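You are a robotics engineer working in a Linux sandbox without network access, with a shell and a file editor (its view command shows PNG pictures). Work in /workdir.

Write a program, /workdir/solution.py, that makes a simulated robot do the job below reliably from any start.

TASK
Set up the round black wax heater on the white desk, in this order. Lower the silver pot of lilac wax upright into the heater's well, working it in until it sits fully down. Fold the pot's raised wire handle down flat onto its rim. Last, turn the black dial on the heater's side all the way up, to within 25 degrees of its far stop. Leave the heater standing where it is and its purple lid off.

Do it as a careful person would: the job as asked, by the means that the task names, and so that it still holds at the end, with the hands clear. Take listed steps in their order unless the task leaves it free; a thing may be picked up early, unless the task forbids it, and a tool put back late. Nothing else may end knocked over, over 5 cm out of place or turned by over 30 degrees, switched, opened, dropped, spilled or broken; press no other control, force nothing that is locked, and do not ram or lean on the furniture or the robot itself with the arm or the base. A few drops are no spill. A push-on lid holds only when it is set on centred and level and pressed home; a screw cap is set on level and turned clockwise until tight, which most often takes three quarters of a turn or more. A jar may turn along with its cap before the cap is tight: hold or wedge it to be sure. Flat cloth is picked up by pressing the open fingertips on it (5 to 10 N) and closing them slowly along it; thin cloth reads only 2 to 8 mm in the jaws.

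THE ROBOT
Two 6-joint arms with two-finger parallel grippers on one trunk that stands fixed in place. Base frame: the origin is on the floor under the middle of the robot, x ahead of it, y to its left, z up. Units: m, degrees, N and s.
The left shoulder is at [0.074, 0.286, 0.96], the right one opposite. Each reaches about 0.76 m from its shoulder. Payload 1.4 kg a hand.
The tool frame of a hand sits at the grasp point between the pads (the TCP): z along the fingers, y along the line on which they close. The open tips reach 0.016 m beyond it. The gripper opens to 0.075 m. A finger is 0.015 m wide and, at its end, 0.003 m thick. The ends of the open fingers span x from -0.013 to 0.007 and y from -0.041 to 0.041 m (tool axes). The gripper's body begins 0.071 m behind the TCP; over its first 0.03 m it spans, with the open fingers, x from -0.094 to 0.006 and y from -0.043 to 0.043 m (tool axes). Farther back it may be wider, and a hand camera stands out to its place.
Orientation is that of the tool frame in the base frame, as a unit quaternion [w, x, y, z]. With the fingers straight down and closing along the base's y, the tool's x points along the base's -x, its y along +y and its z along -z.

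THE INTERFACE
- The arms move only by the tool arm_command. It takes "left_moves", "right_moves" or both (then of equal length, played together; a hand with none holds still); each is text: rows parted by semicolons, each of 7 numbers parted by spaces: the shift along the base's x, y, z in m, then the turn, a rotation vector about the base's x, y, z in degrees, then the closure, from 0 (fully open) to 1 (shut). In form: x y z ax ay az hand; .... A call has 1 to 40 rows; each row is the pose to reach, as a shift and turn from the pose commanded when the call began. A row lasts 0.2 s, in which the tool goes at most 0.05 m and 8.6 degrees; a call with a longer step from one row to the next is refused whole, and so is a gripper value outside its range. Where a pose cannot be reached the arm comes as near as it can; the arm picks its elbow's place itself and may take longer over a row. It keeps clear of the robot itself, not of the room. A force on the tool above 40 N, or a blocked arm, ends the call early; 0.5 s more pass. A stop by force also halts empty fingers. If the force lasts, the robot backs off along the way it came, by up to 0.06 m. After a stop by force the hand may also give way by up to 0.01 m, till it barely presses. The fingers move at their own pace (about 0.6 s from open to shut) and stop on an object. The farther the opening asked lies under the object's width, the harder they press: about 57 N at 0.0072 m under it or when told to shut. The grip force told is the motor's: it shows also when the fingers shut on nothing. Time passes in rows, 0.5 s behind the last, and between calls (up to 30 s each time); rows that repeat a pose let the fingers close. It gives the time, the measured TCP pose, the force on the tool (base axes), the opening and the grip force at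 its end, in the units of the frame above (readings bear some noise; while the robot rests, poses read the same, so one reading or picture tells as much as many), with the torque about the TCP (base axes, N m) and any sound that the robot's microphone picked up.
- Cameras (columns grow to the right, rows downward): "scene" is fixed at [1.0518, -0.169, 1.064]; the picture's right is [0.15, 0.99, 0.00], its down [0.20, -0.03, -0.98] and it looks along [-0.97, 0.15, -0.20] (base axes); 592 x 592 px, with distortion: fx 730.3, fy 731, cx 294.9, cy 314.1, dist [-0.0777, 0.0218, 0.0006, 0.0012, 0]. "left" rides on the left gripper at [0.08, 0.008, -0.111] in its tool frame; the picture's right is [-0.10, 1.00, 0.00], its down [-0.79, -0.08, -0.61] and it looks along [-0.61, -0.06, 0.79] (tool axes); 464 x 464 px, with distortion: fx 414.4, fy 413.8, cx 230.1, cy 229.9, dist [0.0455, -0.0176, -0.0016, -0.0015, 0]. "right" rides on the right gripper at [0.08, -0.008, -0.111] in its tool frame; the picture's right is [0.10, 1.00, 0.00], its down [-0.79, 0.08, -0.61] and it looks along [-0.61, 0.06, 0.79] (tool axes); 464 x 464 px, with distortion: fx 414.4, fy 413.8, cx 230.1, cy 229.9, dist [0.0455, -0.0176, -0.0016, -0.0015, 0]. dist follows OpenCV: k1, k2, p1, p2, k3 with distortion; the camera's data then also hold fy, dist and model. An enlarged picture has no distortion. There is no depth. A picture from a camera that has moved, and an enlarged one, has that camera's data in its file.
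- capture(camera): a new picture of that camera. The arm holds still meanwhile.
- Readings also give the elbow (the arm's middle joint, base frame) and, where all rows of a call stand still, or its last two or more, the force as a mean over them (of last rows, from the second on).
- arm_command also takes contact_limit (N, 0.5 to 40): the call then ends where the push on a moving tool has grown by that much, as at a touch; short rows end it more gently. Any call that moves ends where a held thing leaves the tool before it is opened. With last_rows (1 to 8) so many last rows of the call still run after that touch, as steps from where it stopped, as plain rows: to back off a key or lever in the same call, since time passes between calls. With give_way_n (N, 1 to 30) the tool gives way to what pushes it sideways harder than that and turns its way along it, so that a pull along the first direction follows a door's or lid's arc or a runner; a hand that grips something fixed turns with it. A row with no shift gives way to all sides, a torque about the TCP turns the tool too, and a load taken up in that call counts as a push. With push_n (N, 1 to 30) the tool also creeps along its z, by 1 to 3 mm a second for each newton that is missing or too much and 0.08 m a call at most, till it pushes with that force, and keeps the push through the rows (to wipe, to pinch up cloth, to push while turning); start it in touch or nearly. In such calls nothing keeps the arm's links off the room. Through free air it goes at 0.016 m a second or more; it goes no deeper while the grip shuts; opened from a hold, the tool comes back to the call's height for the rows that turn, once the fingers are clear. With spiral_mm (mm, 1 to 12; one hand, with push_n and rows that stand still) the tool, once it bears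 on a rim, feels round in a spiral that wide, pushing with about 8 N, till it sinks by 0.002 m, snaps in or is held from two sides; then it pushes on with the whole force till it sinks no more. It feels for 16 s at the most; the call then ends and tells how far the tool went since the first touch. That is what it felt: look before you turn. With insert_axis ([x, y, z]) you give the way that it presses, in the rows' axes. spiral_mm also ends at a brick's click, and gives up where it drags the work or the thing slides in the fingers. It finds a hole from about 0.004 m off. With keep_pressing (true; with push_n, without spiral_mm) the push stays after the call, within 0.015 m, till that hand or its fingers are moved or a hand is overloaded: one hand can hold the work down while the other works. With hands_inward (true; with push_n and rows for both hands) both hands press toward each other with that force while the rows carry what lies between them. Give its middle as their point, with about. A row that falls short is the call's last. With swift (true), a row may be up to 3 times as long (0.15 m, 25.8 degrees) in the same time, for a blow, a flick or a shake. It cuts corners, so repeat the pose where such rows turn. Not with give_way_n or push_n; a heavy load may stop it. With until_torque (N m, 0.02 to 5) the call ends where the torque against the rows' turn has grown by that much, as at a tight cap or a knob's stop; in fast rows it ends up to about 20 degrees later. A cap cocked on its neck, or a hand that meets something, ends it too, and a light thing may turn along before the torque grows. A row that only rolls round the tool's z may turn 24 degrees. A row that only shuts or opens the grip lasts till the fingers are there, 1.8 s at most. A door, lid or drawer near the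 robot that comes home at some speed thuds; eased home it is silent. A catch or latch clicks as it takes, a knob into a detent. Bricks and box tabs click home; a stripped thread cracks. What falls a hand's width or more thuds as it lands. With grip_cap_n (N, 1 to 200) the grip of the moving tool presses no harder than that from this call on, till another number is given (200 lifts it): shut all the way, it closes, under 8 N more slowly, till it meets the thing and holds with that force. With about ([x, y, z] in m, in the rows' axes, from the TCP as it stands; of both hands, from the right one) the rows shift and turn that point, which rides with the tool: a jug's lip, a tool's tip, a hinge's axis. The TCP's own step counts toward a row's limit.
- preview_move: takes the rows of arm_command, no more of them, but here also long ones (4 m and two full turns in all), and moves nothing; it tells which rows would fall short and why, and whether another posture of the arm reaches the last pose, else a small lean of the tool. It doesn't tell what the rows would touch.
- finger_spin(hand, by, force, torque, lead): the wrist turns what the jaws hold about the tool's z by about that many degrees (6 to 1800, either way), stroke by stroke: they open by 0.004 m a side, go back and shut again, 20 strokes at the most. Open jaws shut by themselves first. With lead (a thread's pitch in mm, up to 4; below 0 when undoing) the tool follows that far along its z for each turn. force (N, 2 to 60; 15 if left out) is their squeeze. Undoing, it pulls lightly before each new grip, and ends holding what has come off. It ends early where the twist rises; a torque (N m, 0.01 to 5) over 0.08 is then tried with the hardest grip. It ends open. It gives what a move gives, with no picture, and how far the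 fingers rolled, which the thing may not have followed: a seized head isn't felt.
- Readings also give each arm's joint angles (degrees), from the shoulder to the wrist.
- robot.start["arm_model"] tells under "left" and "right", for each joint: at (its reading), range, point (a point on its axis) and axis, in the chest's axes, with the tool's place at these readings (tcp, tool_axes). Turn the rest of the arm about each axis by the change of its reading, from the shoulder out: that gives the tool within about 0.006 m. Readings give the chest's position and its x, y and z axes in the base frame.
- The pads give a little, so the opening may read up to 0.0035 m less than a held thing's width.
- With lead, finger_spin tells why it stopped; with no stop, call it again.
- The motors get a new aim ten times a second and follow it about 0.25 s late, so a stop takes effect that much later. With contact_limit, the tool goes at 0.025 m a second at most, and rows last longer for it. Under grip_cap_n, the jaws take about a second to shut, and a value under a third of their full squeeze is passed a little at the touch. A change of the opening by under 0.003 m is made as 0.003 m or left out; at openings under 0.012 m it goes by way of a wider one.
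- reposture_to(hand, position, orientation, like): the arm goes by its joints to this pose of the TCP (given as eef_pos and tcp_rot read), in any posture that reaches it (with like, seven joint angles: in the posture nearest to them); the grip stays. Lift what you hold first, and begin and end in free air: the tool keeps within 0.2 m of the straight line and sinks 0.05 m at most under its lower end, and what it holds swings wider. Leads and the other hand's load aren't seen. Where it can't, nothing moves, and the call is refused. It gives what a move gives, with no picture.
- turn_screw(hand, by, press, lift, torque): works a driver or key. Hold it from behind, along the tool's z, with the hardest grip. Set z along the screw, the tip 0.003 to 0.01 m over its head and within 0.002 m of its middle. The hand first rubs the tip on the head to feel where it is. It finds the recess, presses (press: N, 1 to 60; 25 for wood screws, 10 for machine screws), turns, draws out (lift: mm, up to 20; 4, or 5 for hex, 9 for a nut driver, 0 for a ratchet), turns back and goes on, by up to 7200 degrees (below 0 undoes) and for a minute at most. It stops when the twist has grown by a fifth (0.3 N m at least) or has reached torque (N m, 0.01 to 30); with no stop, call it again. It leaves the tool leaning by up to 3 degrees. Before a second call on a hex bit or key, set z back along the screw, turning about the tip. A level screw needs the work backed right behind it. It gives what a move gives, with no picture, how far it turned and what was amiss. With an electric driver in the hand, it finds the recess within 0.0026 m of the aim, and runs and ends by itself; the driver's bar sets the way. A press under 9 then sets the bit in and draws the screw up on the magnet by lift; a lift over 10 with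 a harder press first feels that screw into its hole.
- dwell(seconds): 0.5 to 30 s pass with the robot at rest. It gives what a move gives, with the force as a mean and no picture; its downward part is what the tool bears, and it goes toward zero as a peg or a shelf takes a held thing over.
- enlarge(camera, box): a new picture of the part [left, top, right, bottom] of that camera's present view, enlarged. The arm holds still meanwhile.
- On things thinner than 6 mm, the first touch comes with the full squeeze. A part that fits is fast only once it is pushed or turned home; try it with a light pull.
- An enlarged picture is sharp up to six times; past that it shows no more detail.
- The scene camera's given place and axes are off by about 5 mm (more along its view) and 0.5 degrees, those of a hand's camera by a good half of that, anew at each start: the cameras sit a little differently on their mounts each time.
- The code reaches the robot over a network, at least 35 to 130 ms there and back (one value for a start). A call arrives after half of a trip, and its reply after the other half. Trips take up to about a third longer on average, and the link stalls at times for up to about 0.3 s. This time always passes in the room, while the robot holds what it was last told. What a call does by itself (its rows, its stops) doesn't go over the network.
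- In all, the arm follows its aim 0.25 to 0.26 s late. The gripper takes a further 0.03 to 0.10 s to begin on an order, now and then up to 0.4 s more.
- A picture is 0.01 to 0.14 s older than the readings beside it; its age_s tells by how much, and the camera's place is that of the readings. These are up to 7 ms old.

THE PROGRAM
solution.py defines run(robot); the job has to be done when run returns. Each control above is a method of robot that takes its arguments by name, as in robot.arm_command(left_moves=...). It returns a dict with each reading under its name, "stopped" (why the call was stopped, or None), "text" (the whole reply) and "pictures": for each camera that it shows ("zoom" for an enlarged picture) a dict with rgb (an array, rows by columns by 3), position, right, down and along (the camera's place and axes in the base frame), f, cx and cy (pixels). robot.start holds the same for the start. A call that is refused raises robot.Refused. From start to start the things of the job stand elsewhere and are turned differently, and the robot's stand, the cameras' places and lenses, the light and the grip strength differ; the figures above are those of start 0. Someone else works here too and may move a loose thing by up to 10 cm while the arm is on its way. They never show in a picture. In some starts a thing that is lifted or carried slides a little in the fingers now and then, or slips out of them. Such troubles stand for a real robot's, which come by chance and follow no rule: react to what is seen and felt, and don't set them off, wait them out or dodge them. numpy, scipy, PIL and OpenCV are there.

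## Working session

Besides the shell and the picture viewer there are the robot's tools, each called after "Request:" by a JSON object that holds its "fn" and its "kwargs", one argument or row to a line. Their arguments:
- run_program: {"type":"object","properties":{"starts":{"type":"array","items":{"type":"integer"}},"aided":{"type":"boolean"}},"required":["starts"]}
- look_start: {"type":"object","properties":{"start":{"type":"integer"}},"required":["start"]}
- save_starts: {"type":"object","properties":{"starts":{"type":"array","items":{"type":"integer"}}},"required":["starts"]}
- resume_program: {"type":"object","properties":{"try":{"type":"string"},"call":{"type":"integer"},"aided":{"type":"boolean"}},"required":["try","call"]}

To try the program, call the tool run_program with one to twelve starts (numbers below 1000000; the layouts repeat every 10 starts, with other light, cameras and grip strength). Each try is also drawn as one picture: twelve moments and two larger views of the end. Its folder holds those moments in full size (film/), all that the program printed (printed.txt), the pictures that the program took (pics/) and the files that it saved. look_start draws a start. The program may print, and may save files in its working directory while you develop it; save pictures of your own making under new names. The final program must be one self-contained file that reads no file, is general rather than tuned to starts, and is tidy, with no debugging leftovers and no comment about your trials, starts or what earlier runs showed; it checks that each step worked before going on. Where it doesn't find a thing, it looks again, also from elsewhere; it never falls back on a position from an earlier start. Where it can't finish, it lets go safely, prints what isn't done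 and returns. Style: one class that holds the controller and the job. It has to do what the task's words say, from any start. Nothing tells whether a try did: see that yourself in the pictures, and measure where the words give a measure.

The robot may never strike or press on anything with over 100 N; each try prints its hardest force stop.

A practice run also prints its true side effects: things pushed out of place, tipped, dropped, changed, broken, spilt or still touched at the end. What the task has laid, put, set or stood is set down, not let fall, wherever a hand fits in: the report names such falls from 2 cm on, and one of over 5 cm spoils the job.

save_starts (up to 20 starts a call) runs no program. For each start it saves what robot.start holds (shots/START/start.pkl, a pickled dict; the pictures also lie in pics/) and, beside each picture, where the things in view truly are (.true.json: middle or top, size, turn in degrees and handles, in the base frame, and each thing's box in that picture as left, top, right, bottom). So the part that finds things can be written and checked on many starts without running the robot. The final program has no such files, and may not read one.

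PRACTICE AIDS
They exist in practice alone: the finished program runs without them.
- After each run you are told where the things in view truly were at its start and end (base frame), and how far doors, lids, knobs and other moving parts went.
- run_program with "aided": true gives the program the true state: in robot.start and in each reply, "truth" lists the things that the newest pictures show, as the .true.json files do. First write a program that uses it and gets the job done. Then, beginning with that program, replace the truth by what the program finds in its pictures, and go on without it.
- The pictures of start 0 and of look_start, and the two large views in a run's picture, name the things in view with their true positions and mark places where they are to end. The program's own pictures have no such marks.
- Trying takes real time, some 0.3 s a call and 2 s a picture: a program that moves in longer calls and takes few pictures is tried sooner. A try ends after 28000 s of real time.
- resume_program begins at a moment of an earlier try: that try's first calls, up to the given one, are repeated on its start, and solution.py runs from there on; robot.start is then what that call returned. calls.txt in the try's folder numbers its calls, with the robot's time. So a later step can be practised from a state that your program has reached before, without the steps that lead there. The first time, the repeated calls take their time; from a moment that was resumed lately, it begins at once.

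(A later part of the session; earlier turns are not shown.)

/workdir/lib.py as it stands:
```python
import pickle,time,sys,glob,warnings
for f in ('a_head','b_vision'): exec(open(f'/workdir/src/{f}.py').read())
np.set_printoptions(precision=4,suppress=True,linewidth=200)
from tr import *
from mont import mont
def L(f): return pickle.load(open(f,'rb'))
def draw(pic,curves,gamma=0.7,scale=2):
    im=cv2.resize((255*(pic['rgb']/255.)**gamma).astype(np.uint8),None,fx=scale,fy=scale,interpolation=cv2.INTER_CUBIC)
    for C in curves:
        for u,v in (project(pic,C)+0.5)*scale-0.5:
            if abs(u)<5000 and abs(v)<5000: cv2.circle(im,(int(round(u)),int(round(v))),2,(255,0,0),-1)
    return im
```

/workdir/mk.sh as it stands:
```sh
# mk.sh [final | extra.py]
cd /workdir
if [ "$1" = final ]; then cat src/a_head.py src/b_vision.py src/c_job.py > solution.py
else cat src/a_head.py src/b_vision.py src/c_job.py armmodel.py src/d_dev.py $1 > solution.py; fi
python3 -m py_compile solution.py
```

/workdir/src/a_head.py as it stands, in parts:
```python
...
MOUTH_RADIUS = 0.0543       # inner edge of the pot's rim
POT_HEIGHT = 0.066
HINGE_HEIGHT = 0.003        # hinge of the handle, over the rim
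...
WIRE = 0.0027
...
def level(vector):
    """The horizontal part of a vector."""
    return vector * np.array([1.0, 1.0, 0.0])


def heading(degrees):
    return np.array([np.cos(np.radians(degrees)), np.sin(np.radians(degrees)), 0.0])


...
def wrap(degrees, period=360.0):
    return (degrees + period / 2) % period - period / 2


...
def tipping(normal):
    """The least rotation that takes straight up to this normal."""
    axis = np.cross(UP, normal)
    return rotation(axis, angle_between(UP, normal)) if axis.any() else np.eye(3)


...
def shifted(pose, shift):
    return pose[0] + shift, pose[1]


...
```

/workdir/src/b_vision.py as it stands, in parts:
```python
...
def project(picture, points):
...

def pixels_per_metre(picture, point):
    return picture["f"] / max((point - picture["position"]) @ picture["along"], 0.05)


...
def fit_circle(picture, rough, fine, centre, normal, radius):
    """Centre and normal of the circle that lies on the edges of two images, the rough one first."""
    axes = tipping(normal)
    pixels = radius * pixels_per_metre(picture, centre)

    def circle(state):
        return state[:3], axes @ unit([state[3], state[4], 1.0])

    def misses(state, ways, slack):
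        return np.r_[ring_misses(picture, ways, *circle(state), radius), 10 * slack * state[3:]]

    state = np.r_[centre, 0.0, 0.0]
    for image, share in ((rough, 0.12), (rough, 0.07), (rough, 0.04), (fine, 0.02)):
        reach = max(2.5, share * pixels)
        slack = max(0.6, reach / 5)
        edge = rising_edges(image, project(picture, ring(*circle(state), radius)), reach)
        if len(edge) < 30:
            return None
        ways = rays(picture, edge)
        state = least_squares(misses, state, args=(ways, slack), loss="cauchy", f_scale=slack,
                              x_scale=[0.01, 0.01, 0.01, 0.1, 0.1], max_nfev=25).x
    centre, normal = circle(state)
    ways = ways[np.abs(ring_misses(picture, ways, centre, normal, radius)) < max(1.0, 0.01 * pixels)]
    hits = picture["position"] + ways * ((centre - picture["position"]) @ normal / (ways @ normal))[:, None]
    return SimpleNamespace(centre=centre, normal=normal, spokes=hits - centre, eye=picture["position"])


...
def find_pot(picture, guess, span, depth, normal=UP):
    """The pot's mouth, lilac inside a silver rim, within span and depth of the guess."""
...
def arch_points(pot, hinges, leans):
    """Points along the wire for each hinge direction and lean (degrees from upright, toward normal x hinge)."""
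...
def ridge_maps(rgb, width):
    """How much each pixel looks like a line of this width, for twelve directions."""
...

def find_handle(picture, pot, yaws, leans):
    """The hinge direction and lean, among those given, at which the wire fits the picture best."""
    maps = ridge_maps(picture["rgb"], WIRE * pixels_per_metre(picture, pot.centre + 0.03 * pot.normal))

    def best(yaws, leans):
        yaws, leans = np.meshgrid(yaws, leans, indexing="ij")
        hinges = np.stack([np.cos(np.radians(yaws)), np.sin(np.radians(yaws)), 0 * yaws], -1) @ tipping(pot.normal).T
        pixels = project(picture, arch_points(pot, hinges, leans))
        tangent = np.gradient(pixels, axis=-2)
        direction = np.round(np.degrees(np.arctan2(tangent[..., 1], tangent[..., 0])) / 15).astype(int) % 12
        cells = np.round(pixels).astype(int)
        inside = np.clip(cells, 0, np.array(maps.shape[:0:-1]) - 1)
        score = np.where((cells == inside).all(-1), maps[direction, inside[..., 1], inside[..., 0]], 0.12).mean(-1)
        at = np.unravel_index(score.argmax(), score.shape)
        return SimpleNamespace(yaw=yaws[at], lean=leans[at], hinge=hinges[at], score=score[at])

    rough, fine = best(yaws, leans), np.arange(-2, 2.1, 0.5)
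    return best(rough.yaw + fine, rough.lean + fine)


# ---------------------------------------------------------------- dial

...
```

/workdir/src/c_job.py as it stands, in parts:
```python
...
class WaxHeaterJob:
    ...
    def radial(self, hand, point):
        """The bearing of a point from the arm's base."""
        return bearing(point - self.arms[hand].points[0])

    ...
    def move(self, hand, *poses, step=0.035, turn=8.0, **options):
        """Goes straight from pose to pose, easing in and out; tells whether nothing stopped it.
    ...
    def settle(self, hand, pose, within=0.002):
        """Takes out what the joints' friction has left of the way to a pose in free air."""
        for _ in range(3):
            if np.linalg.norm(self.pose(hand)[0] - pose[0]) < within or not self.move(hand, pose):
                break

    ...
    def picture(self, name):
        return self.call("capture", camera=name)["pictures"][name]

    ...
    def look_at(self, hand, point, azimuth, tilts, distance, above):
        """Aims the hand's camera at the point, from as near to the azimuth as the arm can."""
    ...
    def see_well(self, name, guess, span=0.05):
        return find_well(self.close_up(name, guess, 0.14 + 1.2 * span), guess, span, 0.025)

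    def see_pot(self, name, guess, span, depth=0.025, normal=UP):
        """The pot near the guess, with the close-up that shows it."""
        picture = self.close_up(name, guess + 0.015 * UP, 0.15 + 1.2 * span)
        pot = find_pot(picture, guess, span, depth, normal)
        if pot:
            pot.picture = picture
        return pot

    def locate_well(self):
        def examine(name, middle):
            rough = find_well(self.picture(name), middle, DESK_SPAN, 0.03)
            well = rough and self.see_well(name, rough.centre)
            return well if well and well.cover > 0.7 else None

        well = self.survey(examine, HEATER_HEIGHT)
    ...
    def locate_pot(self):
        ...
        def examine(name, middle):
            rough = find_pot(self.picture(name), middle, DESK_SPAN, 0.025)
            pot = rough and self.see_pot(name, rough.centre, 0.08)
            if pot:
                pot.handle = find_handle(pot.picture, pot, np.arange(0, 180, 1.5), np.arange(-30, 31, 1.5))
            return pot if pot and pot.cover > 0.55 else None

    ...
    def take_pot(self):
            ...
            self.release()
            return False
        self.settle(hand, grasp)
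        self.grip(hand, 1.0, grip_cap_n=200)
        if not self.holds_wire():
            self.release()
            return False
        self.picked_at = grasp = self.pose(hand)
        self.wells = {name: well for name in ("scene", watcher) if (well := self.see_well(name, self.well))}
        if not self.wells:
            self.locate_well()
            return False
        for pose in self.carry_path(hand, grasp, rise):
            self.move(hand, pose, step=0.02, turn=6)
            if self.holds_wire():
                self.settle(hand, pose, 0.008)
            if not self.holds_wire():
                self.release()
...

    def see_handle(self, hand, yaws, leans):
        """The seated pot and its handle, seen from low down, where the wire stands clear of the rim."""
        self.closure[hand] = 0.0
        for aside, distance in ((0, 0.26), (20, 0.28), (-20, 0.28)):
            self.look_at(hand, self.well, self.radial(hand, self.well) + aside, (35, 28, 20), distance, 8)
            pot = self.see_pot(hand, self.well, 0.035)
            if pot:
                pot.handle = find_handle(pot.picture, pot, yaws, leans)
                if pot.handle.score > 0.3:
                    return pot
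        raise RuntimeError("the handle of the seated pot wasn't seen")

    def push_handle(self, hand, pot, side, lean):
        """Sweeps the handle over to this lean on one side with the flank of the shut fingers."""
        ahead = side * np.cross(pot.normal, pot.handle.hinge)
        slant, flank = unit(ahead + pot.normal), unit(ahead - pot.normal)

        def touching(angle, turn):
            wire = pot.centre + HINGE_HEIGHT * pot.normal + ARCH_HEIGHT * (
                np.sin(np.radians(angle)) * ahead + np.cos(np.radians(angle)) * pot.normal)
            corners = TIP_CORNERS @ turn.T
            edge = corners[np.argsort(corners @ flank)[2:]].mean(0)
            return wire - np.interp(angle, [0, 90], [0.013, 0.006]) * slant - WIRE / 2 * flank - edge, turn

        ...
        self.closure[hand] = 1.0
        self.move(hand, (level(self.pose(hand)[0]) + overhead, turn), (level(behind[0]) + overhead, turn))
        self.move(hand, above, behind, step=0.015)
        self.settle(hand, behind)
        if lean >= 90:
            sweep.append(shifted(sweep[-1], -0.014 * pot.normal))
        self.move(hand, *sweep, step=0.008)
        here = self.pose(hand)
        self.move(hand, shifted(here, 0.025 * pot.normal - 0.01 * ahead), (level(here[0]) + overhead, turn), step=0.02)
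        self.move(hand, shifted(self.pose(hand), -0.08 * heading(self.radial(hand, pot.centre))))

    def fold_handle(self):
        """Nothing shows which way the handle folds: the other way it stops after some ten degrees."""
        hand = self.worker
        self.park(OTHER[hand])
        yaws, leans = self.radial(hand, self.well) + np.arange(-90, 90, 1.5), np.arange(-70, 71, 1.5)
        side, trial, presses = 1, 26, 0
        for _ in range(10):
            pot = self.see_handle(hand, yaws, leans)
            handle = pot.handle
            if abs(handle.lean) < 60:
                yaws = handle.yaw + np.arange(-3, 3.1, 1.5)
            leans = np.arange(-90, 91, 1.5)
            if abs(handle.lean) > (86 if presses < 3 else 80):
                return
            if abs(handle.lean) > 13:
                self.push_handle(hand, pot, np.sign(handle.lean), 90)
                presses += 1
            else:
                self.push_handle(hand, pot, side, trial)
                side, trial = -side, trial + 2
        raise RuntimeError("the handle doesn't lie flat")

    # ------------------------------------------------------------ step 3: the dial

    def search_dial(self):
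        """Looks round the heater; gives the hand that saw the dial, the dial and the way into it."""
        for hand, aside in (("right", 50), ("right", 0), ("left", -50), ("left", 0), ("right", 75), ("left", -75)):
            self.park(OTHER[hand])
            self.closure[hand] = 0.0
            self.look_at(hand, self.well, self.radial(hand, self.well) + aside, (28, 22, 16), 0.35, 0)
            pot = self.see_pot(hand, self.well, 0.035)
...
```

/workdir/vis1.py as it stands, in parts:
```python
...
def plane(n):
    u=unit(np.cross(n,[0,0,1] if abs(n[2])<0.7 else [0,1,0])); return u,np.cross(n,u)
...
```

View /workdir/view/m.png

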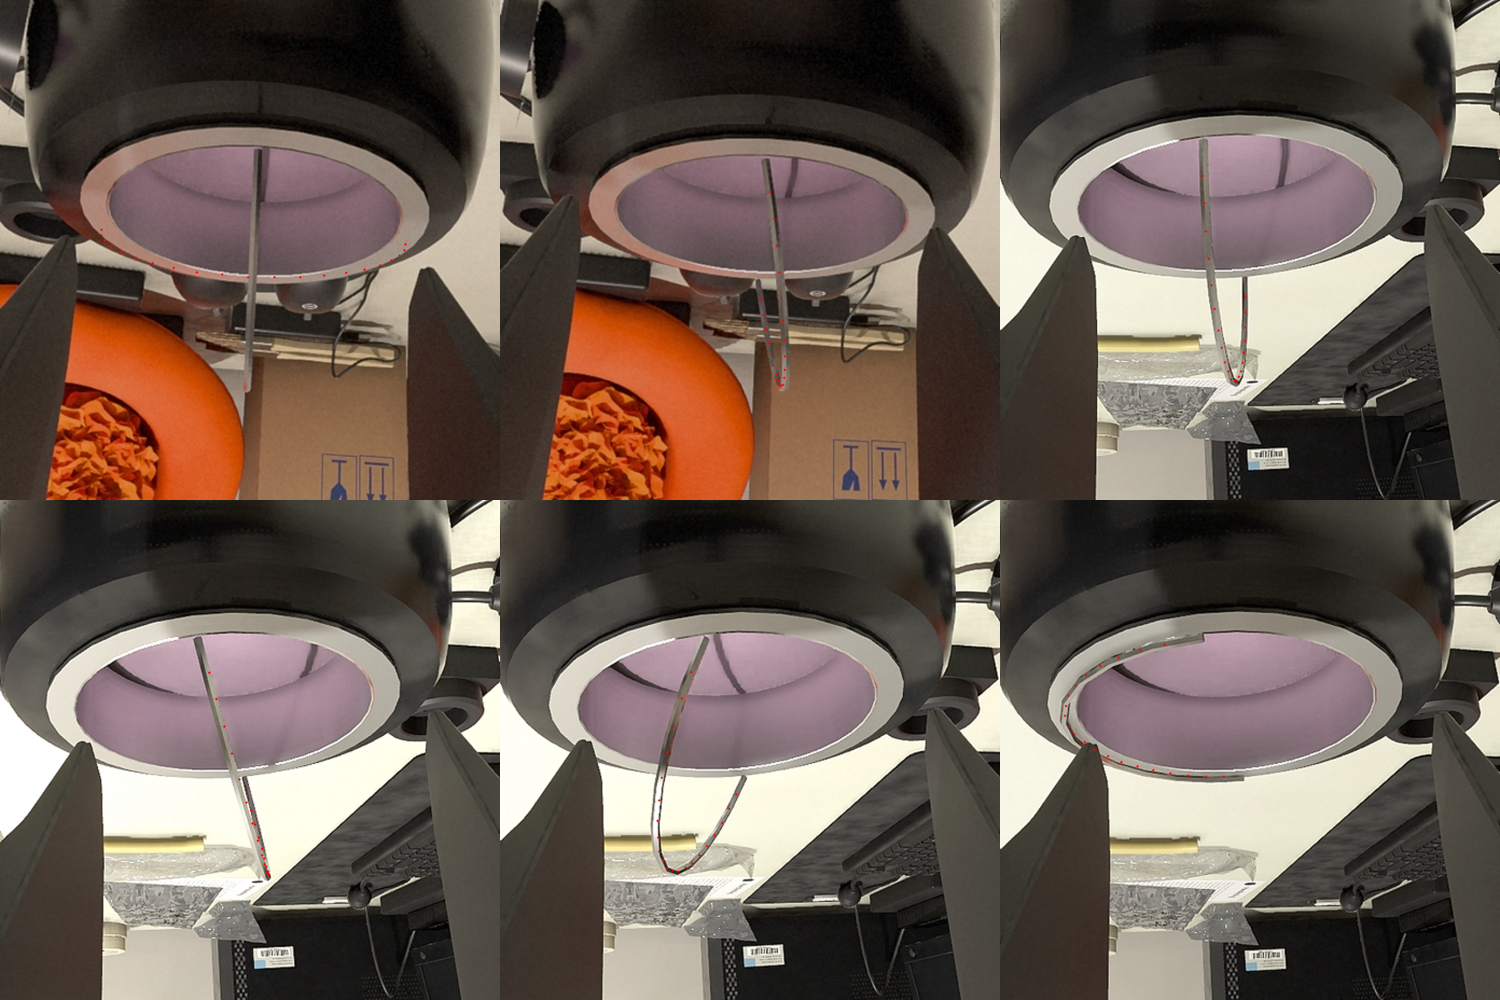

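```bash
cd /workdir && python3 - <<'EOF'
s=open('src/b_vision.py').read()
a=s.index('def find_handle'); b=s.index('# ---------------------------------------------------------------- dial')
s=s[:a]+'''def find_handle(picture, pot, known_yaw=None):
    """The direction of the hinge and the lean at which the wire fits the picture best.

    The rim looks like a wire itself. So it doesn't count toward a raised handle,
    and a handle lying on it is only looked for where the hinge is known.
    """
    maps = ridge_maps(picture["rgb"], WIRE * pixels_per_metre(picture, pot.centre + 0.03 * pot.normal))

    def best(yaws, leans, raised):
        yaws, leans = np.meshgrid(yaws, leans, indexing="ij")
        hinges = np.stack([np.cos(np.radians(yaws)), np.sin(np.radians(yaws)), 0 * yaws], -1) @ tipping(pot.normal).T
        points = arch_points(pot, hinges, leans)
        pixels = project(picture, points)
        tangent = np.gradient(pixels, axis=-2)
        direction = np.round(np.degrees(np.arctan2(tangent[..., 1], tangent[..., 0])) / 15).astype(int) % 12
        cells = np.round(pixels).astype(int)
        inside = np.clip(cells, 0, np.array(maps.shape[:0:-1]) - 1)
        score = np.where((cells == inside).all(-1), maps[direction, inside[..., 1], inside[..., 0]], 0.12)
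        if raised:
            behind = np.linalg.norm(on_plane(picture, points - pot.eye, pot.centre, pot.normal) - pot.centre, axis=-1)
            score = np.where((behind > MOUTH_RADIUS - 0.002) & (behind < RIM_RADIUS + 0.002), 0.25, score)
        score = score.mean(-1)
        at = np.unravel_index(score.argmax(), score.shape)
        return SimpleNamespace(yaw=yaws[at], lean=leans[at], hinge=hinges[at], score=score[at])

    fine = np.arange(-2, 2.1, 0.5)
    rough = best(np.arange(0, 180, 1.5), np.arange(-72, 73, 1.5), True)
    handles = [best(rough.yaw + fine, rough.lean + fine, True)]
    if known_yaw is not None:
        low = np.arange(72, 93.0)
        handles.append(best(known_yaw + fine, np.r_[-low, low], False))
    return max(handles, key=lambda handle: handle.score)


'''+s[b:]
s=s.replace('''def pixels_per_metre''','''def on_plane(picture, ways, point, normal):
    """Where rays from the camera meet a plane."""
    return picture["position"] + ways * ((point - picture["position"]) @ normal / (ways @ normal))[..., None]


def pixels_per_metre''')
s=s.replace('''    hits = picture["position"] + ways * ((centre - picture["position"]) @ normal / (ways @ normal))[:, None]
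    return SimpleNamespace(centre=centre, normal=normal, spokes=hits - centre, eye=picture["position"])''','''    spokes = on_plane(picture, ways, centre, normal) - centre
    return SimpleNamespace(centre=centre, normal=normal, spokes=spokes, eye=picture["position"])''')
open('src/b_vision.py','w').write(s)
s=open('src/a_head.py').read()
s=s.replace("POT_HEIGHT = 0.066","RIM_RADIUS = 0.0635         # its outer edge\nPOT_HEIGHT = 0.066")
open('src/a_head.py','w').write(s)
s=open('src/c_job.py').read()
s=s.replace("find_handle(pot.picture, pot, np.arange(0, 180, 1.5), np.arange(-30, 31, 1.5))","find_handle(pot.picture, pot)")
a=s.index('    def see_handle'); b=s.index('    def push_handle')
s=s[:a]+'''    def see_handle(self, hand, yaw):
        """The seated pot and its handle, seen along the hinge and low, where the wire stands clear of the rim."""
        self.closure[hand] = 0.0
        azimuth = self.radial(hand, self.well)
        if yaw is not None:
            azimuth += wrap(yaw - azimuth, 180)
        for aside, distance in ((0, 0.26), (20, 0.28), (-20, 0.28)):
            self.look_at(hand, self.well, azimuth + aside, (35, 28, 20), distance, 9)
            pot = self.see_pot(hand, self.well, 0.035)
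            if pot:
                pot.handle = find_handle(pot.picture, pot, yaw)
                if pot.handle.score > 0.4:
                    return pot
        raise RuntimeError("the handle of the seated pot wasn't seen")

'''+s[b:]
s=s.replace('''    def push_handle(self, hand, pot, side, lean):
        """Sweeps the handle over to this lean on one side with the flank of the shut fingers."""
        ahead = side * np.cross(pot.normal, pot.handle.hinge)
''','''    def push_handle(self, hand, pot, toward, lean):
        """Sweeps the handle over to this lean on one side, with the flank of the shut fingers."""
        across = np.cross(pot.normal, pot.handle.hinge)
        side = np.sign(across @ toward)
        ahead = side * across
''')
s=s.replace('''        self.move(hand, shifted(here, 0.025 * pot.normal - 0.01 * ahead), (level(here[0]) + overhead, turn), step=0.02)
''','''        clear = level(here[0]) + overhead, turn
        self.move(hand, shifted(here, 0.025 * pot.normal - 0.01 * ahead), clear, step=0.02)
        self.settle(hand, clear, 0.008)
''')
a=s.index('        yaws, leans = self.radial(hand, self.well)'); b=s.index('    # ------------------------------------------------------------ step 3')
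s=s[:a]+'''        yaw, toward, trial, presses = None, None, 26, 0
        for _ in range(10):
            pot = self.see_handle(hand, yaw)
            lean, across = pot.handle.lean, np.cross(pot.normal, pot.handle.hinge)
            if abs(lean) > (86 if presses < 3 else 80):
                return
            if abs(lean) < 60 or yaw is None:
                yaw = pot.handle.yaw
            if abs(lean) > 13:
                self.push_handle(hand, pot, lean * across, 90)
                presses += 1
            else:
                toward = across if toward is None else -toward
                self.push_handle(hand, pot, toward, trial)
                trial += 2
        raise RuntimeError("the handle doesn't lie flat")

'''+s[b:]
s=s.replace('''        self.wells = {name: well for name in ("scene", watcher) if (well := self.see_well(name, self.well))}
''','''        self.wells.pop(hand, None)
        for name in ("scene", watcher):
            well = self.see_well(name, self.well)
            if well and well.cover > 0.8:
                self.wells[name] = well
''')
s=s.replace('''            return well if well and well.cover > 0.7 else None
''','''            if well and well.cover > 0.7 and name == "scene":
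                self.wells[name] = well
            return well if well and well.cover > 0.7 else None
''')
open('src/c_job.py','w').write(s)
EOF
sh mk.sh
cat > t10.py <<'EOF'
from lib import *
for f in sorted(glob.glob('runs/00[78]*/*see_handle*')+glob.glob('runs/00[78]*/*see_pot_take*')+glob.glob('runs/00[78]*/*see_pot_exam*')):
    d=L(f); pic=d['pic']; T=d['truth']; c=np.array(T['wax pot']['centre'])+[0,0,0.033]
    pot=find_pot(pic,c,0.035,0.025); h=find_handle(pic,pot,T['wax pot']['yaw'] if 'see_handle' in f else None)
    print(f[5:40],'dyaw %.0f lean %.1f true %.1f score %.2f'%(wrap(h.yaw-T['wax pot']['yaw'],180),h.lean*np.sign(h.hinge@heading(T['wax pot']['yaw'])),90-T['pot handle']['now'],h.score))
EOF
python3 t10.py | awk 'NR%3==0 || /exam|take/'
```

```text
007_start1/004_s_see_pot_examine.pk dyaw -0 lean 0.5 true 0.0 score 0.69
007_start1/005_r_see_pot_take_pot.p dyaw 1 lean -0.0 true 0.0 score 0.60
007_start1/022_r_see_pot_see_handle dyaw 2 lean -2.5 true -2.5 score 0.62
007_start1/025_r_see_pot_see_handle dyaw 0 lean 77.0 true 88.0 score 0.50
007_start1/028_r_see_pot_see_handle dyaw -87 lean 8.5 true 88.6 score 0.51
007_start1/031_r_see_pot_see_handle dyaw -88 lean 9.5 true 88.7 score 0.52
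007_start8/004_s_see_pot_examine.pk dyaw -0 lean 1.0 true 0.0 score 0.64
007_start8/005_r_see_pot_take_pot.p dyaw 86 lean -22.5 true 0.0 score 0.49
007_start8/022_r_see_pot_see_handle dyaw 1 lean 1.5 true 1.5 score 0.73
007_start8/025_r_see_pot_see_handle dyaw 0 lean 26.0 true 25.3 score 0.68
007_start8/028_r_see_pot_see_handle dyaw 2 lean 87.0 true 88.5 score 0.51
007_start8/031_r_see_pot_see_handle dyaw 1 lean 87.0 true 88.5 score 0.51
008_start10/004_s_see_pot_examine.p dyaw 0 lean 1.0 true 0.0 score 0.71
008_start10/005_r_see_pot_take_pot. dyaw 2 lean 0.0 true 0.0 score 0.64
008_start10/020_r_see_pot_see_handl dyaw 2 lean -4.0 true -0.8 score 0.51
008_start10/023_r_see_pot_see_handl dyaw -0 lean -9.5 true -10.0 score 0.60
008_start10/026_r_see_pot_see_handl dyaw -1 lean -9.5 true -10.0 score 0.60
008_start10/029_r_see_pot_see_handl dyaw -0 lean -9.5 true -10.0 score 0.59
008_start4/004_s_see_pot_examine.pk dyaw -0 lean -0.5 true 0.0 score 0.72
008_start4/005_l_see_pot_take_pot.p dyaw -3 lean 1.0 true 0.0 score 0.46
008_start4/024_l_see_pot_see_handle dyaw -2 lean 2.0 true 2.3 score 0.63
008_start4/027_l_see_pot_see_handle dyaw -1 lean 92.0 true 90.0 score 0.66
```

Request:
{"fn": "run_program", "kwargs": {
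  "starts": [20,22,23,25,26,27,29],
  "aided": true
}}

```text
start 20: the program ran to its end; ended at 205 s after 137 calls; force stops 0; side effects: none; picture: runs/009_start20/film.png
truly, at the start (base frame, m): wax pot middle [0.493, -0.115, 0.773], turned 145.0 degrees; wax heater well top [0.382, 0.037, 0.764], turned -45.0 degrees; pot handle middle [0.493, -0.115, 0.846], turned to 90.0 degrees (shut 0.0, open 100.0); heater dial middle [0.42, -0.05, 0.786], turned to 0.0 degrees (shut 0.0, open 240.0); wax heater middle [0.382, 0.037, 0.783], turned -45.0 degrees; wax heater lid middle [0.219, 0.247, 0.76], turned -45.0 degrees; wax heater cord middle [0.452, 0.087, 0.747]; wax heater plug middle [0.498, 0.148, 0.76], turned -27.0 degrees; round mouse mat middle [0.529, 0.214, 0.741], turned -45.0 degrees; mouse middle [0.519, 0.27, 0.761], turned -37.0 degrees; scooter handlebar middle [0.414, -0.607, 0.791], turned to 0.1 degrees (shut 0.0, open -66.0); screw middle [0.264, 0.412, 0.742], turned -38.0 degrees; mouse cord middle [0.506, 0.314, 0.752]; silver striped mouse middle [0.578, 0.221, 0.761], turned -31.0 degrees
truly, at the end (base frame, m): wax pot middle [0.38, 0.035, 0.797], turned -133.0 degrees; wax heater well top [0.381, 0.036, 0.764], turned -46.0 degrees; pot handle middle [0.406, 0.01, 0.833], turned to -0.0 degrees (shut 0.0, open 100.0); heater dial middle [0.418, -0.051, 0.786], turned to 240.0 degrees (shut 0.0, open 240.0); screw middle [0.264, 0.412, 0.742], turned -38.0 degrees; screw middle [0.278, 0.433, 0.742], turned -43.0 degrees; screw middle [0.296, 0.447, 0.742], turned -35.0 degrees; screw middle [0.313, 0.447, 0.742], turned -25.0 degrees; wax heater lid middle [0.219, 0.247, 0.76], turned -45.0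 degrees; scooter handlebar middle [0.414, -0.607, 0.791], turned to 0.1 degrees (shut 0.0, open -66.0); mouse cord middle [0.506, 0.314, 0.752]; fixing kit box middle [0.325, 0.633, 0.762], turned -48.0 degrees; mouse middle [0.519, 0.27, 0.761], turned -37.0 degrees; primer tin middle [0.525, 0.569, 0.778], turned -51.0 degrees; fuse box cover middle [0.402, 0.704, 0.815], turned -47.0 degrees; letter middle [0.382, 0.718, 0.829], its own corners [[0.202, 0.691, 0.828], [0.348, 0.54, 0.829], [0.562, 0.746, 0.829], [0.416, 0.897, 0.828]], 100% lying open
truly, parts that move: pot handle turns from 0 (shut) to 100 (open) degrees: 90 at the start, -0 to 100 on the way, -0 at the end; heater dial turns from 0 (shut) to 240 (open) degrees: 0 at the start, 0 to 240 on the way, 240 at the end; scooter handlebar turns from 0 (shut) to -66 (open) degrees: 0.1 at the start, 0.1 to 0.1 on the way, 0.1 at the end; ctrl key slides from 0 (shut) to 3 (open) mm: -0 at the start, -0 to -0 on the way, -0 at the end; fn key slides from 0 (shut) to 3 (open) mm: -0 at the start, -0 to -0 on the way, -0 at the end; alt key slides from 0 (shut) to 3 (open) mm: -0 at the start, -0 to -0 on the way, -0 at the end; shift key slides from 0 (shut) to 3 (open) mm: -0 at the start, -0 to -0 on the way, -0 at the end
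Done: the pot is seated, its handle is flat and the dial is turned up.

start 22: the program ran to its end; ended at 162 s after 120 calls; force stops 0; side effects: none; picture: runs/009_start22/film.png
truly, at the start (base frame, m): wax pot middle [0.639, -0.113, 0.773], turned -143.0 degrees; wax heater well top [0.417, 0.072, 0.764], turned -45.0 degrees; pot handle middle [0.639, -0.113, 0.846], turned to 90.0 degrees (shut 0.0, open 100.0); heater dial middle [0.455, -0.014, 0.786], turned to 0.0 degrees (shut 0.0, open 240.0); wax heater middle [0.417, 0.072, 0.783], turned -45.0 degrees; wax heater lid middle [0.255, 0.283, 0.76], turned -45.0 degrees; wax heater cord middle [0.487, 0.123, 0.747]; wax heater plug middle [0.533, 0.183, 0.76], turned -27.0 degrees; scooter handlebar middle [0.45, -0.571, 0.791], turned to 0.1 degrees (shut 0.0, open -66.0); round mouse mat middle [0.564, 0.249, 0.741], turned -45.0 degrees; mouse middle [0.554, 0.306, 0.761], turned -37.0 degrees; silver striped mouse middle [0.614, 0.256, 0.761], turned -31.0 degrees
truly, at the end (base frame, m): wax pot middle [0.42, 0.074, 0.797], turned -137.0 degrees; wax heater well top [0.417, 0.072, 0.764], turned -45.0 degrees; pot handle middle [0.445, 0.047, 0.834], turned to 1.0 degrees (shut 0.0, open 100.0); heater dial middle [0.455, -0.014, 0.786], turned to 0.0 degrees (shut 0.0, open 240.0); wax heater lid middle [0.255, 0.283, 0.76], turned -45.0 degrees; screw middle [0.348, 0.482, 0.742], turned -25.0 degrees; scooter handlebar middle [0.45, -0.571, 0.791], turned to 0.1 degrees (shut 0.0, open -66.0); mouse cord middle [0.541, 0.349, 0.752]; mouse middle [0.554, 0.306, 0.761], turned -37.0 degrees; wax heater plug middle [0.533, 0.183, 0.76], turned -27.0 degrees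; round mouse mat middle [0.564, 0.249, 0.741], turned -45.0 degrees; wax heater middle [0.417, 0.072, 0.783], turned -45.0 degrees; wax heater cord middle [0.487, 0.123, 0.747]; silver striped mouse middle [0.614, 0.256, 0.761], turned -31.0 degrees
truly, parts that move: pot handle turns from 0 (shut) to 100 (open) degrees: 90 at the start, 1 to 100 on the way, 1 at the end; heater dial turns from 0 (shut) to 240 (open) degrees: 0 at the start, 0 to 0 on the way, 0 at the end; scooter handlebar turns from 0 (shut) to -66 (open) degrees: 0.1 at the start, 0.1 to 0.1 on the way, 0.1 at the end; ctrl key slides from 0 (shut) to 3 (open) mm: -0 at the start, -0 to -0 on the way, -0 at the end; fn key slides from 0 (shut) to 3 (open) mm: -0 at the start, -0 to -0 on the way, -0 at the end; alt key slides from 0 (shut) to 3 (open) mm: -0 at the start, -0 to -0 on the way, -0 at the end; space key slides from 0 (shut) to 3 (open) mm: -0 at the start, -0 to -0 on the way, -0 at the end; z key slides from 0 (shut) to 3 (open) mm: -0 at the start, -0 to -0 on the way, -0 at the end
Not done: turning the dial up (the dial wasn't found).

start 23: the program ran to its end; ended at 239 s after 164 calls; force stops 0; side effects: none; picture: runs/009_start23/film.png
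truly, at the start (base frame, m): wax pot middle [0.566, -0.146, 0.773], turned 49.0 degrees; wax heater well top [0.382, 0.037, 0.764], turned -45.0 degrees; pot handle middle [0.566, -0.146, 0.846], turned to 90.0 degrees (shut 0.0, open 100.0); heater dial middle [0.42, -0.05, 0.786], turned to 0.0 degrees (shut 0.0, open 240.0); wax heater middle [0.382, 0.037, 0.783], turned -45.0 degrees; wax heater lid middle [0.219, 0.247, 0.76], turned -45.0 degrees; wax heater cord middle [0.452, 0.087, 0.747]; wax heater plug middle [0.498, 0.148, 0.76], turned -27.0 degrees; round mouse mat middle [0.529, 0.214, 0.741], turned -45.0 degrees; mouse middle [0.519, 0.27, 0.761], turned -37.0 degrees; silver striped mouse middle [0.578, 0.221, 0.761], turned -31.0 degrees; mouse cord middle [0.506, 0.314, 0.752]; scooter handlebar middle [0.414, -0.607, 0.791], turned to 0.1 degrees (shut 0.0, open -66.0)
truly, at the end (base frame, m): wax pot middle [0.379, 0.033, 0.797], turned 42.0 degrees; wax heater well top [0.376, 0.033, 0.764], turned -48.0 degrees; pot handle middle [0.354, 0.06, 0.835], turned to 2.9 degrees (shut 0.0, open 100.0); heater dial middle [0.409, -0.055, 0.786], turned to 240.0 degrees (shut 0.0, open 240.0); screw middle [0.296, 0.447, 0.742], turned -35.0 degrees; screw middle [0.313, 0.447, 0.742], turned -25.0 degrees; wax heater lid middle [0.219, 0.247, 0.76], turned -45.0 degrees; scooter handlebar middle [0.414, -0.607, 0.791], turned to 0.1 degrees (shut 0.0, open -66.0); mouse cord middle [0.506, 0.314, 0.752]; mouse middle [0.519, 0.27, 0.761], turned -37.0 degrees; round mouse mat middle [0.529, 0.214, 0.741], turned -45.0 degrees; wax heater plug middle [0.499, 0.148, 0.76], turned -27.0 degrees; silver striped mouse middle [0.578, 0.221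, 0.761], turned -31.0 degrees; wax heater cord middle [0.453, 0.086, 0.747]; wax heater middle [0.376, 0.033, 0.783], turned -48.0 degrees
truly, parts that move: pot handle turns from 0 (shut) to 100 (open) degrees: 90 at the start, 2.9 to 93.5 on the way, 2.9 at the end; heater dial turns from 0 (shut) to 240 (open) degrees: 0 at the start, 0 to 240 on the way, 240 at the end; scooter handlebar turns from 0 (shut) to -66 (open) degrees: 0.1 at the start, 0.1 to 0.1 on the way, 0.1 at the end; ctrl key slides from 0 (shut) to 3 (open) mm: -0 at the start, -0 to -0 on the way, -0 at the end; fn key slides from 0 (shut) to 3 (open) mm: -0 at the start, -0 to -0 on the way, -0 at the end; alt key slides from 0 (shut) to 3 (open) mm: -0 at the start, -0 to -0 on the way, -0 at the end; shift key slides from 0 (shut) to 3 (open) mm: -0 at the start, -0 to -0 on the way, -0 at the end; z key slides from 0 (shut) to 3 (open) mm: -0 at the start, -0 to -0 on the way, -0 at the end
Done: the pot is seated, its handle is flat and the dial is turned up.

start 25: the program ran to its end; ended at 198 s after 140 calls; force stops 0; side effects: none; picture: runs/009_start25/film.png
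truly, at the start (base frame, m): wax pot middle [0.596, -0.04, 0.773], turned -67.0 degrees; wax heater well top [0.382, 0.107, 0.764], turned -45.0 degrees; pot handle middle [0.596, -0.04, 0.846], turned to 90.0 degrees (shut 0.0, open 100.0); heater dial middle [0.42, 0.021, 0.786], turned to 0.0 degrees (shut 0.0, open 240.0); wax heater middle [0.382, 0.107, 0.783], turned -45.0 degrees; wax heater cord middle [0.452, 0.158, 0.747]; wax heater plug middle [0.498, 0.219, 0.76], turned -27.0 degrees; wax heater lid middle [0.219, 0.318, 0.76], turned -45.0 degrees; round mouse mat middle [0.529, 0.284, 0.741], turned -45.0 degrees; mouse middle [0.519, 0.341, 0.761], turned -37.0 degrees; silver striped mouse middle [0.578, 0.291, 0.761], turned -31.0 degrees; mouse cord middle [0.506, 0.385, 0.752]
truly, at the end (base frame, m): wax pot middle [0.615, -0.03, 0.773], turned -61.0 degrees; wax heater well top [0.382, 0.107, 0.764], turned -45.0 degrees; pot handle middle [0.618, -0.028, 0.845], turned to 83.4 degrees (shut 0.0, open 100.0); heater dial middle [0.42, 0.021, 0.786], turned to 0.0 degrees (shut 0.0, open 240.0); wax heater lid middle [0.219, 0.318, 0.76], turned -45.0 degrees; scooter handlebar middle [0.414, -0.536, 0.791], turned to 0.1 degrees (shut 0.0, open -66.0); screw middle [0.313, 0.518, 0.742], turned -25.0 degrees; mouse cord middle [0.506, 0.385, 0.752]; mouse middle [0.519, 0.341, 0.761], turned -37.0 degrees; wax heater plug middle [0.498, 0.219, 0.76], turned -27.0 degrees; round mouse mat middle [0.529, 0.284, 0.741], turned -45.0 degrees; wax heater middle [0.382, 0.107, 0.783], turned -45.0 degrees; wax heater cord middle [0.452, 0.158, 0.747]; silver striped mouse middle [0.578, 0.291, 0.761], turned -31.0 degrees; fuse box cover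 middle [0.402, 0.774, 0.815], turned -47.0 degrees
truly, parts that move: pot handle turns from 0 (shut) to 100 (open) degrees: 90 at the start, 82.3 to 91.4 on the way, 83.4 at the end; heater dial turns from 0 (shut) to 240 (open) degrees: 0 at the start, 0 to 0 on the way, 0 at the end; ctrl key slides from 0 (shut) to 3 (open) mm: -0 at the start, -0 to -0 on the way, -0 at the end; fn key slides from 0 (shut) to 3 (open) mm: -0 at the start, -0 to -0 on the way, -0 at the end; shift key slides from 0 (shut) to 3 (open) mm: -0 at the start, -0 to -0 on the way, -0 at the end; alt key slides from 0 (shut) to 3 (open) mm: -0 at the start, -0 to -0 on the way, -0 at the end; z key slides from 0 (shut) to 3 (open) mm: -0 at the start, -0 to -0 on the way, -0 at the end; x key slides from 0 (shut) to 3 (open) mm: -0 at the start, -0 to -0 on the way, -0 at the end
Not done: lowering the pot into the well, folding the handle, turning the dial up (the pot didn't get into the well).

start 26: the program ran to its end; ended at 32 s after 31 calls; force stops 0; side effects: none; picture: runs/009_start26/film.png
truly, at the start (base frame, m): wax pot middle [0.682, -0.041, 0.773], turned 158.0 degrees; wax heater well top [0.417, 0.072, 0.764], turned -45.0 degrees; pot handle middle [0.682, -0.041, 0.846], turned to 90.0 degrees (shut 0.0, open 100.0); heater dial middle [0.455, -0.014, 0.786], turned to 0.0 degrees (shut 0.0, open 240.0); wax heater middle [0.417, 0.072, 0.783], turned -45.0 degrees; wax heater lid middle [0.254, 0.283, 0.76], turned -45.0 degrees; wax heater cord middle [0.487, 0.123, 0.747]; wax heater plug middle [0.533, 0.184, 0.76], turned -27.0 degrees; round mouse mat middle [0.564, 0.249, 0.741], turned -45.0 degrees; mouse middle [0.554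, 0.306, 0.761], turned -37.0 degrees; mouse cord middle [0.541, 0.35, 0.752]; silver striped mouse middle [0.614, 0.256, 0.761], turned -31.0 degrees
truly, at the end (base frame, m): wax pot middle [0.682, -0.041, 0.773], turned 158.0 degrees; wax heater well top [0.417, 0.072, 0.764], turned -45.0 degrees; pot handle middle [0.682, -0.041, 0.846], turned to 90.0 degrees (shut 0.0, open 100.0); heater dial middle [0.455, -0.014, 0.786], turned to 0.0 degrees (shut 0.0, open 240.0); wax heater lid middle [0.254, 0.283, 0.76], turned -45.0 degrees; scooter handlebar middle [0.45, -0.571, 0.791], turned to 0.1 degrees (shut 0.0, open -66.0); mouse cord middle [0.541, 0.35, 0.752]; mouse middle [0.554, 0.306, 0.761], turned -37.0 degrees; lacquer tin lid middle [0.561, 0.605, 0.888], turned -51.0 degrees; lacquer tin middle [0.561, 0.605, 0.854], turned -51.0 degrees; fixing kit box middle [0.36, 0.668, 0.762], turned -47.0 degrees; wax heater plug middle [0.533, 0.184, 0.76], turned -27.0 degrees; round mouse mat middle [0.564, 0.249, 0.741], turned -45.0 degrees; wax heater middle [0.417, 0.072, 0.783], turned -45.0 degrees; wax heater cord middle [0.487, 0.123, 0.747]; narrow paint brush middle [0.631, 0.398, 0.773], turned -48.0 degrees
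truly, parts that move: pot handle turns from 0 (shut) to 100 (open) degrees: 90 at the start, 90 to 90 on the way, 90 at the end; heater dial turns from 0 (shut) to 240 (open) degrees: 0 at the start, 0 to 0 on the way, 0 at the end; scooter handlebar turns from 0 (shut) to -66 (open) degrees: 0.1 at the start, 0.1 to 0.1 on the way, 0.1 at the end
Not done: lowering the pot into the well, folding the handle, turning the dial up (the pot didn't get into the well).

start 27: the program ran to its end; ended at 61 s after 51 calls; force stops 0; side effects: none; picture: runs/009_start27/film.png
truly, at the start (base frame, m): wax pot middle [0.581, -0.051, 0.773], turned 25.0 degrees; wax heater well top [0.382, 0.037, 0.764], turned -45.0 degrees; pot handle middle [0.581, -0.051, 0.846], turned to 90.0 degrees (shut 0.0, open 100.0); heater dial middle [0.42, -0.049, 0.786], turned to 0.0 degrees (shut 0.0, open 240.0); wax heater middle [0.382, 0.037, 0.783], turned -45.0 degrees; wax heater cord middle [0.452, 0.087, 0.747]; wax heater lid middle [0.219, 0.248, 0.76], turned -45.0 degrees; wax heater plug middle [0.498, 0.148, 0.76], turned -27.0 degrees; round mouse mat middle [0.529, 0.214, 0.741], turned -45.0 degrees; mouse middle [0.519, 0.27, 0.761], turned -37.0 degrees; silver striped mouse middle [0.578, 0.221, 0.761], turned -31.0 degrees; mouse cord middle [0.506, 0.314, 0.752]; narrow paint brush middle [0.596, 0.363, 0.773], turned -48.0 degrees; laptop power brick middle [0.7, 0.166, 0.754], turned -53.0 degrees
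truly, at the end (base frame, m): wax pot middle [0.385, 0.039, 0.797], turned 47.0 degrees; wax heater well top [0.382, 0.037, 0.764], turned -45.0 degrees; pot handle middle [0.387, 0.036, 0.869], turned to 96.0 degrees (shut 0.0, open 100.0); heater dial middle [0.42, -0.049, 0.786], turned to 0.0 degrees (shut 0.0, open 240.0); wax heater lid middle [0.219, 0.248, 0.76], turned -45.0 degrees; lacquer tin middle [0.526, 0.57, 0.854], turned -51.0 degrees; mouse cord middle [0.506, 0.314, 0.752]; scooter handlebar middle [0.414, -0.607, 0.791], turned to 0.1 degrees (shut 0.0, open -66.0); mouse middle [0.519, 0.27, 0.761], turned -37.0 degrees; primer tin middle [0.525, 0.569, 0.778], turned -51.0 degrees; fuse box cover middle [0.402, 0.704, 0.815], turned -47.0 degrees; letter middle [0.382, 0.719, 0.829], its own corners [[0.202, 0.691, 0.828], [0.348, 0.54, 0.829], [0.561, 0.746, 0.829], [0.415, 0.897, 0.828]], 100% lying open; narrow paint brush middle [0.596, 0.363, 0.773], turned -48.0 degrees; round mouse mat middle [0.529, 0.214, 0.741], turned -45.0 degrees; narrow paint brush middle [0.609, 0.391, 0.773], turned -50.0 degrees; wax heater plug middle [0.498, 0.148, 0.76], turned -27.0 degrees
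truly, parts that move: pot handle turns from 0 (shut) to 100 (open) degrees: 90 at the start, 90 to 98.6 on the way, 96 at the end; heater dial turns from 0 (shut) to 240 (open) degrees: 0 at the start, 0 to 0 on the way, 0 at the end; ctrl key slides from 0 (shut) to 3 (open) mm: -0 at the start, -0 to -0 on the way, -0 at the end; fn key slides from 0 (shut) to 3 (open) mm: -0 at the start, -0 to -0 on the way, -0 at the end; alt key slides from 0 (shut) to 3 (open) mm: -0 at the start, -0 to -0 on the way, -0 at the end; shift key slides from 0 (shut) to 3 (open) mm: -0 at the start, -0 to -0 on the way, -0 at the end; z key slides from 0 (shut) to 3 (open) mm: -0 at the start, -0 to -0 on the way, -0 at the end; x key slides from 0 (shut) to 3 (open) mm: -0 at the start, -0 to -0 on the way, -0 at the end
Not done: folding the handle, turning the dial up (the handle of the seated pot wasn't seen).

start 29: the program ran to its end; ended at 214 s after 138 calls; force stops 0; side effects: none; picture: runs/009_start29/film.png
truly, at the start (base frame, m): wax pot middle [0.602, -0.131, 0.773], turned 31.0 degrees; wax heater well top [0.417, 0.001, 0.764], turned -45.0 degrees; pot handle middle [0.602, -0.131, 0.846], turned to 90.0 degrees (shut 0.0, open 100.0); heater dial middle [0.455, -0.085, 0.786], turned to 0.0 degrees (shut 0.0, open 240.0); wax heater middle [0.417, 0.001, 0.783], turned -45.0 degrees; wax heater lid middle [0.255, 0.212, 0.76], turned -45.0 degrees; wax heater cord middle [0.487, 0.052, 0.747]; wax heater plug middle [0.533, 0.113, 0.76], turned -27.0 degrees; round mouse mat middle [0.564, 0.178, 0.741], turned -45.0 degrees; mouse middle [0.554, 0.235, 0.761], turned -37.0 degrees; mouse cord middle [0.541, 0.279, 0.752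]; silver striped mouse middle [0.614, 0.185, 0.761], turned -31.0 degrees
truly, at the end (base frame, m): wax pot middle [0.413, -0.006, 0.797], turned 36.0 degrees; wax heater well top [0.41, -0.006, 0.764], turned -48.0 degrees; pot handle middle [0.392, 0.024, 0.836], turned to 4.3 degrees (shut 0.0, open 100.0); heater dial middle [0.443, -0.095, 0.786], turned to 240.0 degrees (shut 0.0, open 240.0); screw middle [0.348, 0.411, 0.742], turned -25.0 degrees; wax heater lid middle [0.255, 0.212, 0.76], turned -45.0 degrees; fuse box cover middle [0.438, 0.668, 0.815], turned -47.0 degrees; letter middle [0.417, 0.683, 0.829], its own corners [[0.237, 0.655, 0.828], [0.383, 0.504, 0.829], [0.597, 0.711, 0.829], [0.451, 0.862, 0.828]], 100% lying open; mouse cord middle [0.541, 0.279, 0.752]; scooter handlebar middle [0.45, -0.642, 0.791], turned to 0.1 degrees (shut 0.0, open -66.0); mouse middle [0.554, 0.235, 0.761], turned -37.0 degrees; empty fuse box middle [0.438, 0.668, 0.771], turned -47.0 degrees; round mouse mat middle [0.564, 0.178, 0.741], turned -45.0 degrees; wax heater plug middle [0.534, 0.112, 0.76], turned -25.0 degrees; silver striped mouse middle [0.614, 0.185, 0.761], turned -31.0 degrees
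truly, parts that move: pot handle turns from 0 (shut) to 100 (open) degrees: 90 at the start, 4.3 to 100 on the way, 4.3 at the end; heater dial turns from 0 (shut) to 240 (open) degrees: 0 at the start, 0 to 240 on the way, 240 at the end; ctrl key slides from 0 (shut) to 3 (open) mm: -0 at the start, -0 to -0 on the way, -0 at the end; fn key slides from 0 (shut) to 3 (open) mm: -0 at the start, -0 to -0 on the way, -0 at the end; alt key slides from 0 (shut) to 3 (open) mm: -0 at the start, -0 to -0 on the way, -0 at the end; shift key slides from 0 (shut) to 3 (open) mm: -0 at the start, -0 to -0 on the way, -0 at the end; z key slides from 0 (shut) to 3 (open) mm: -0 at the start, -0 to -0 on the way, -0 at the end; x key slides from 0 (shut) to 3 (open) mm: -0 at the start, -0 to -0 on the way, -0 at the end
Done: the pot is seated, its handle is flat and the dial is turned up.
```

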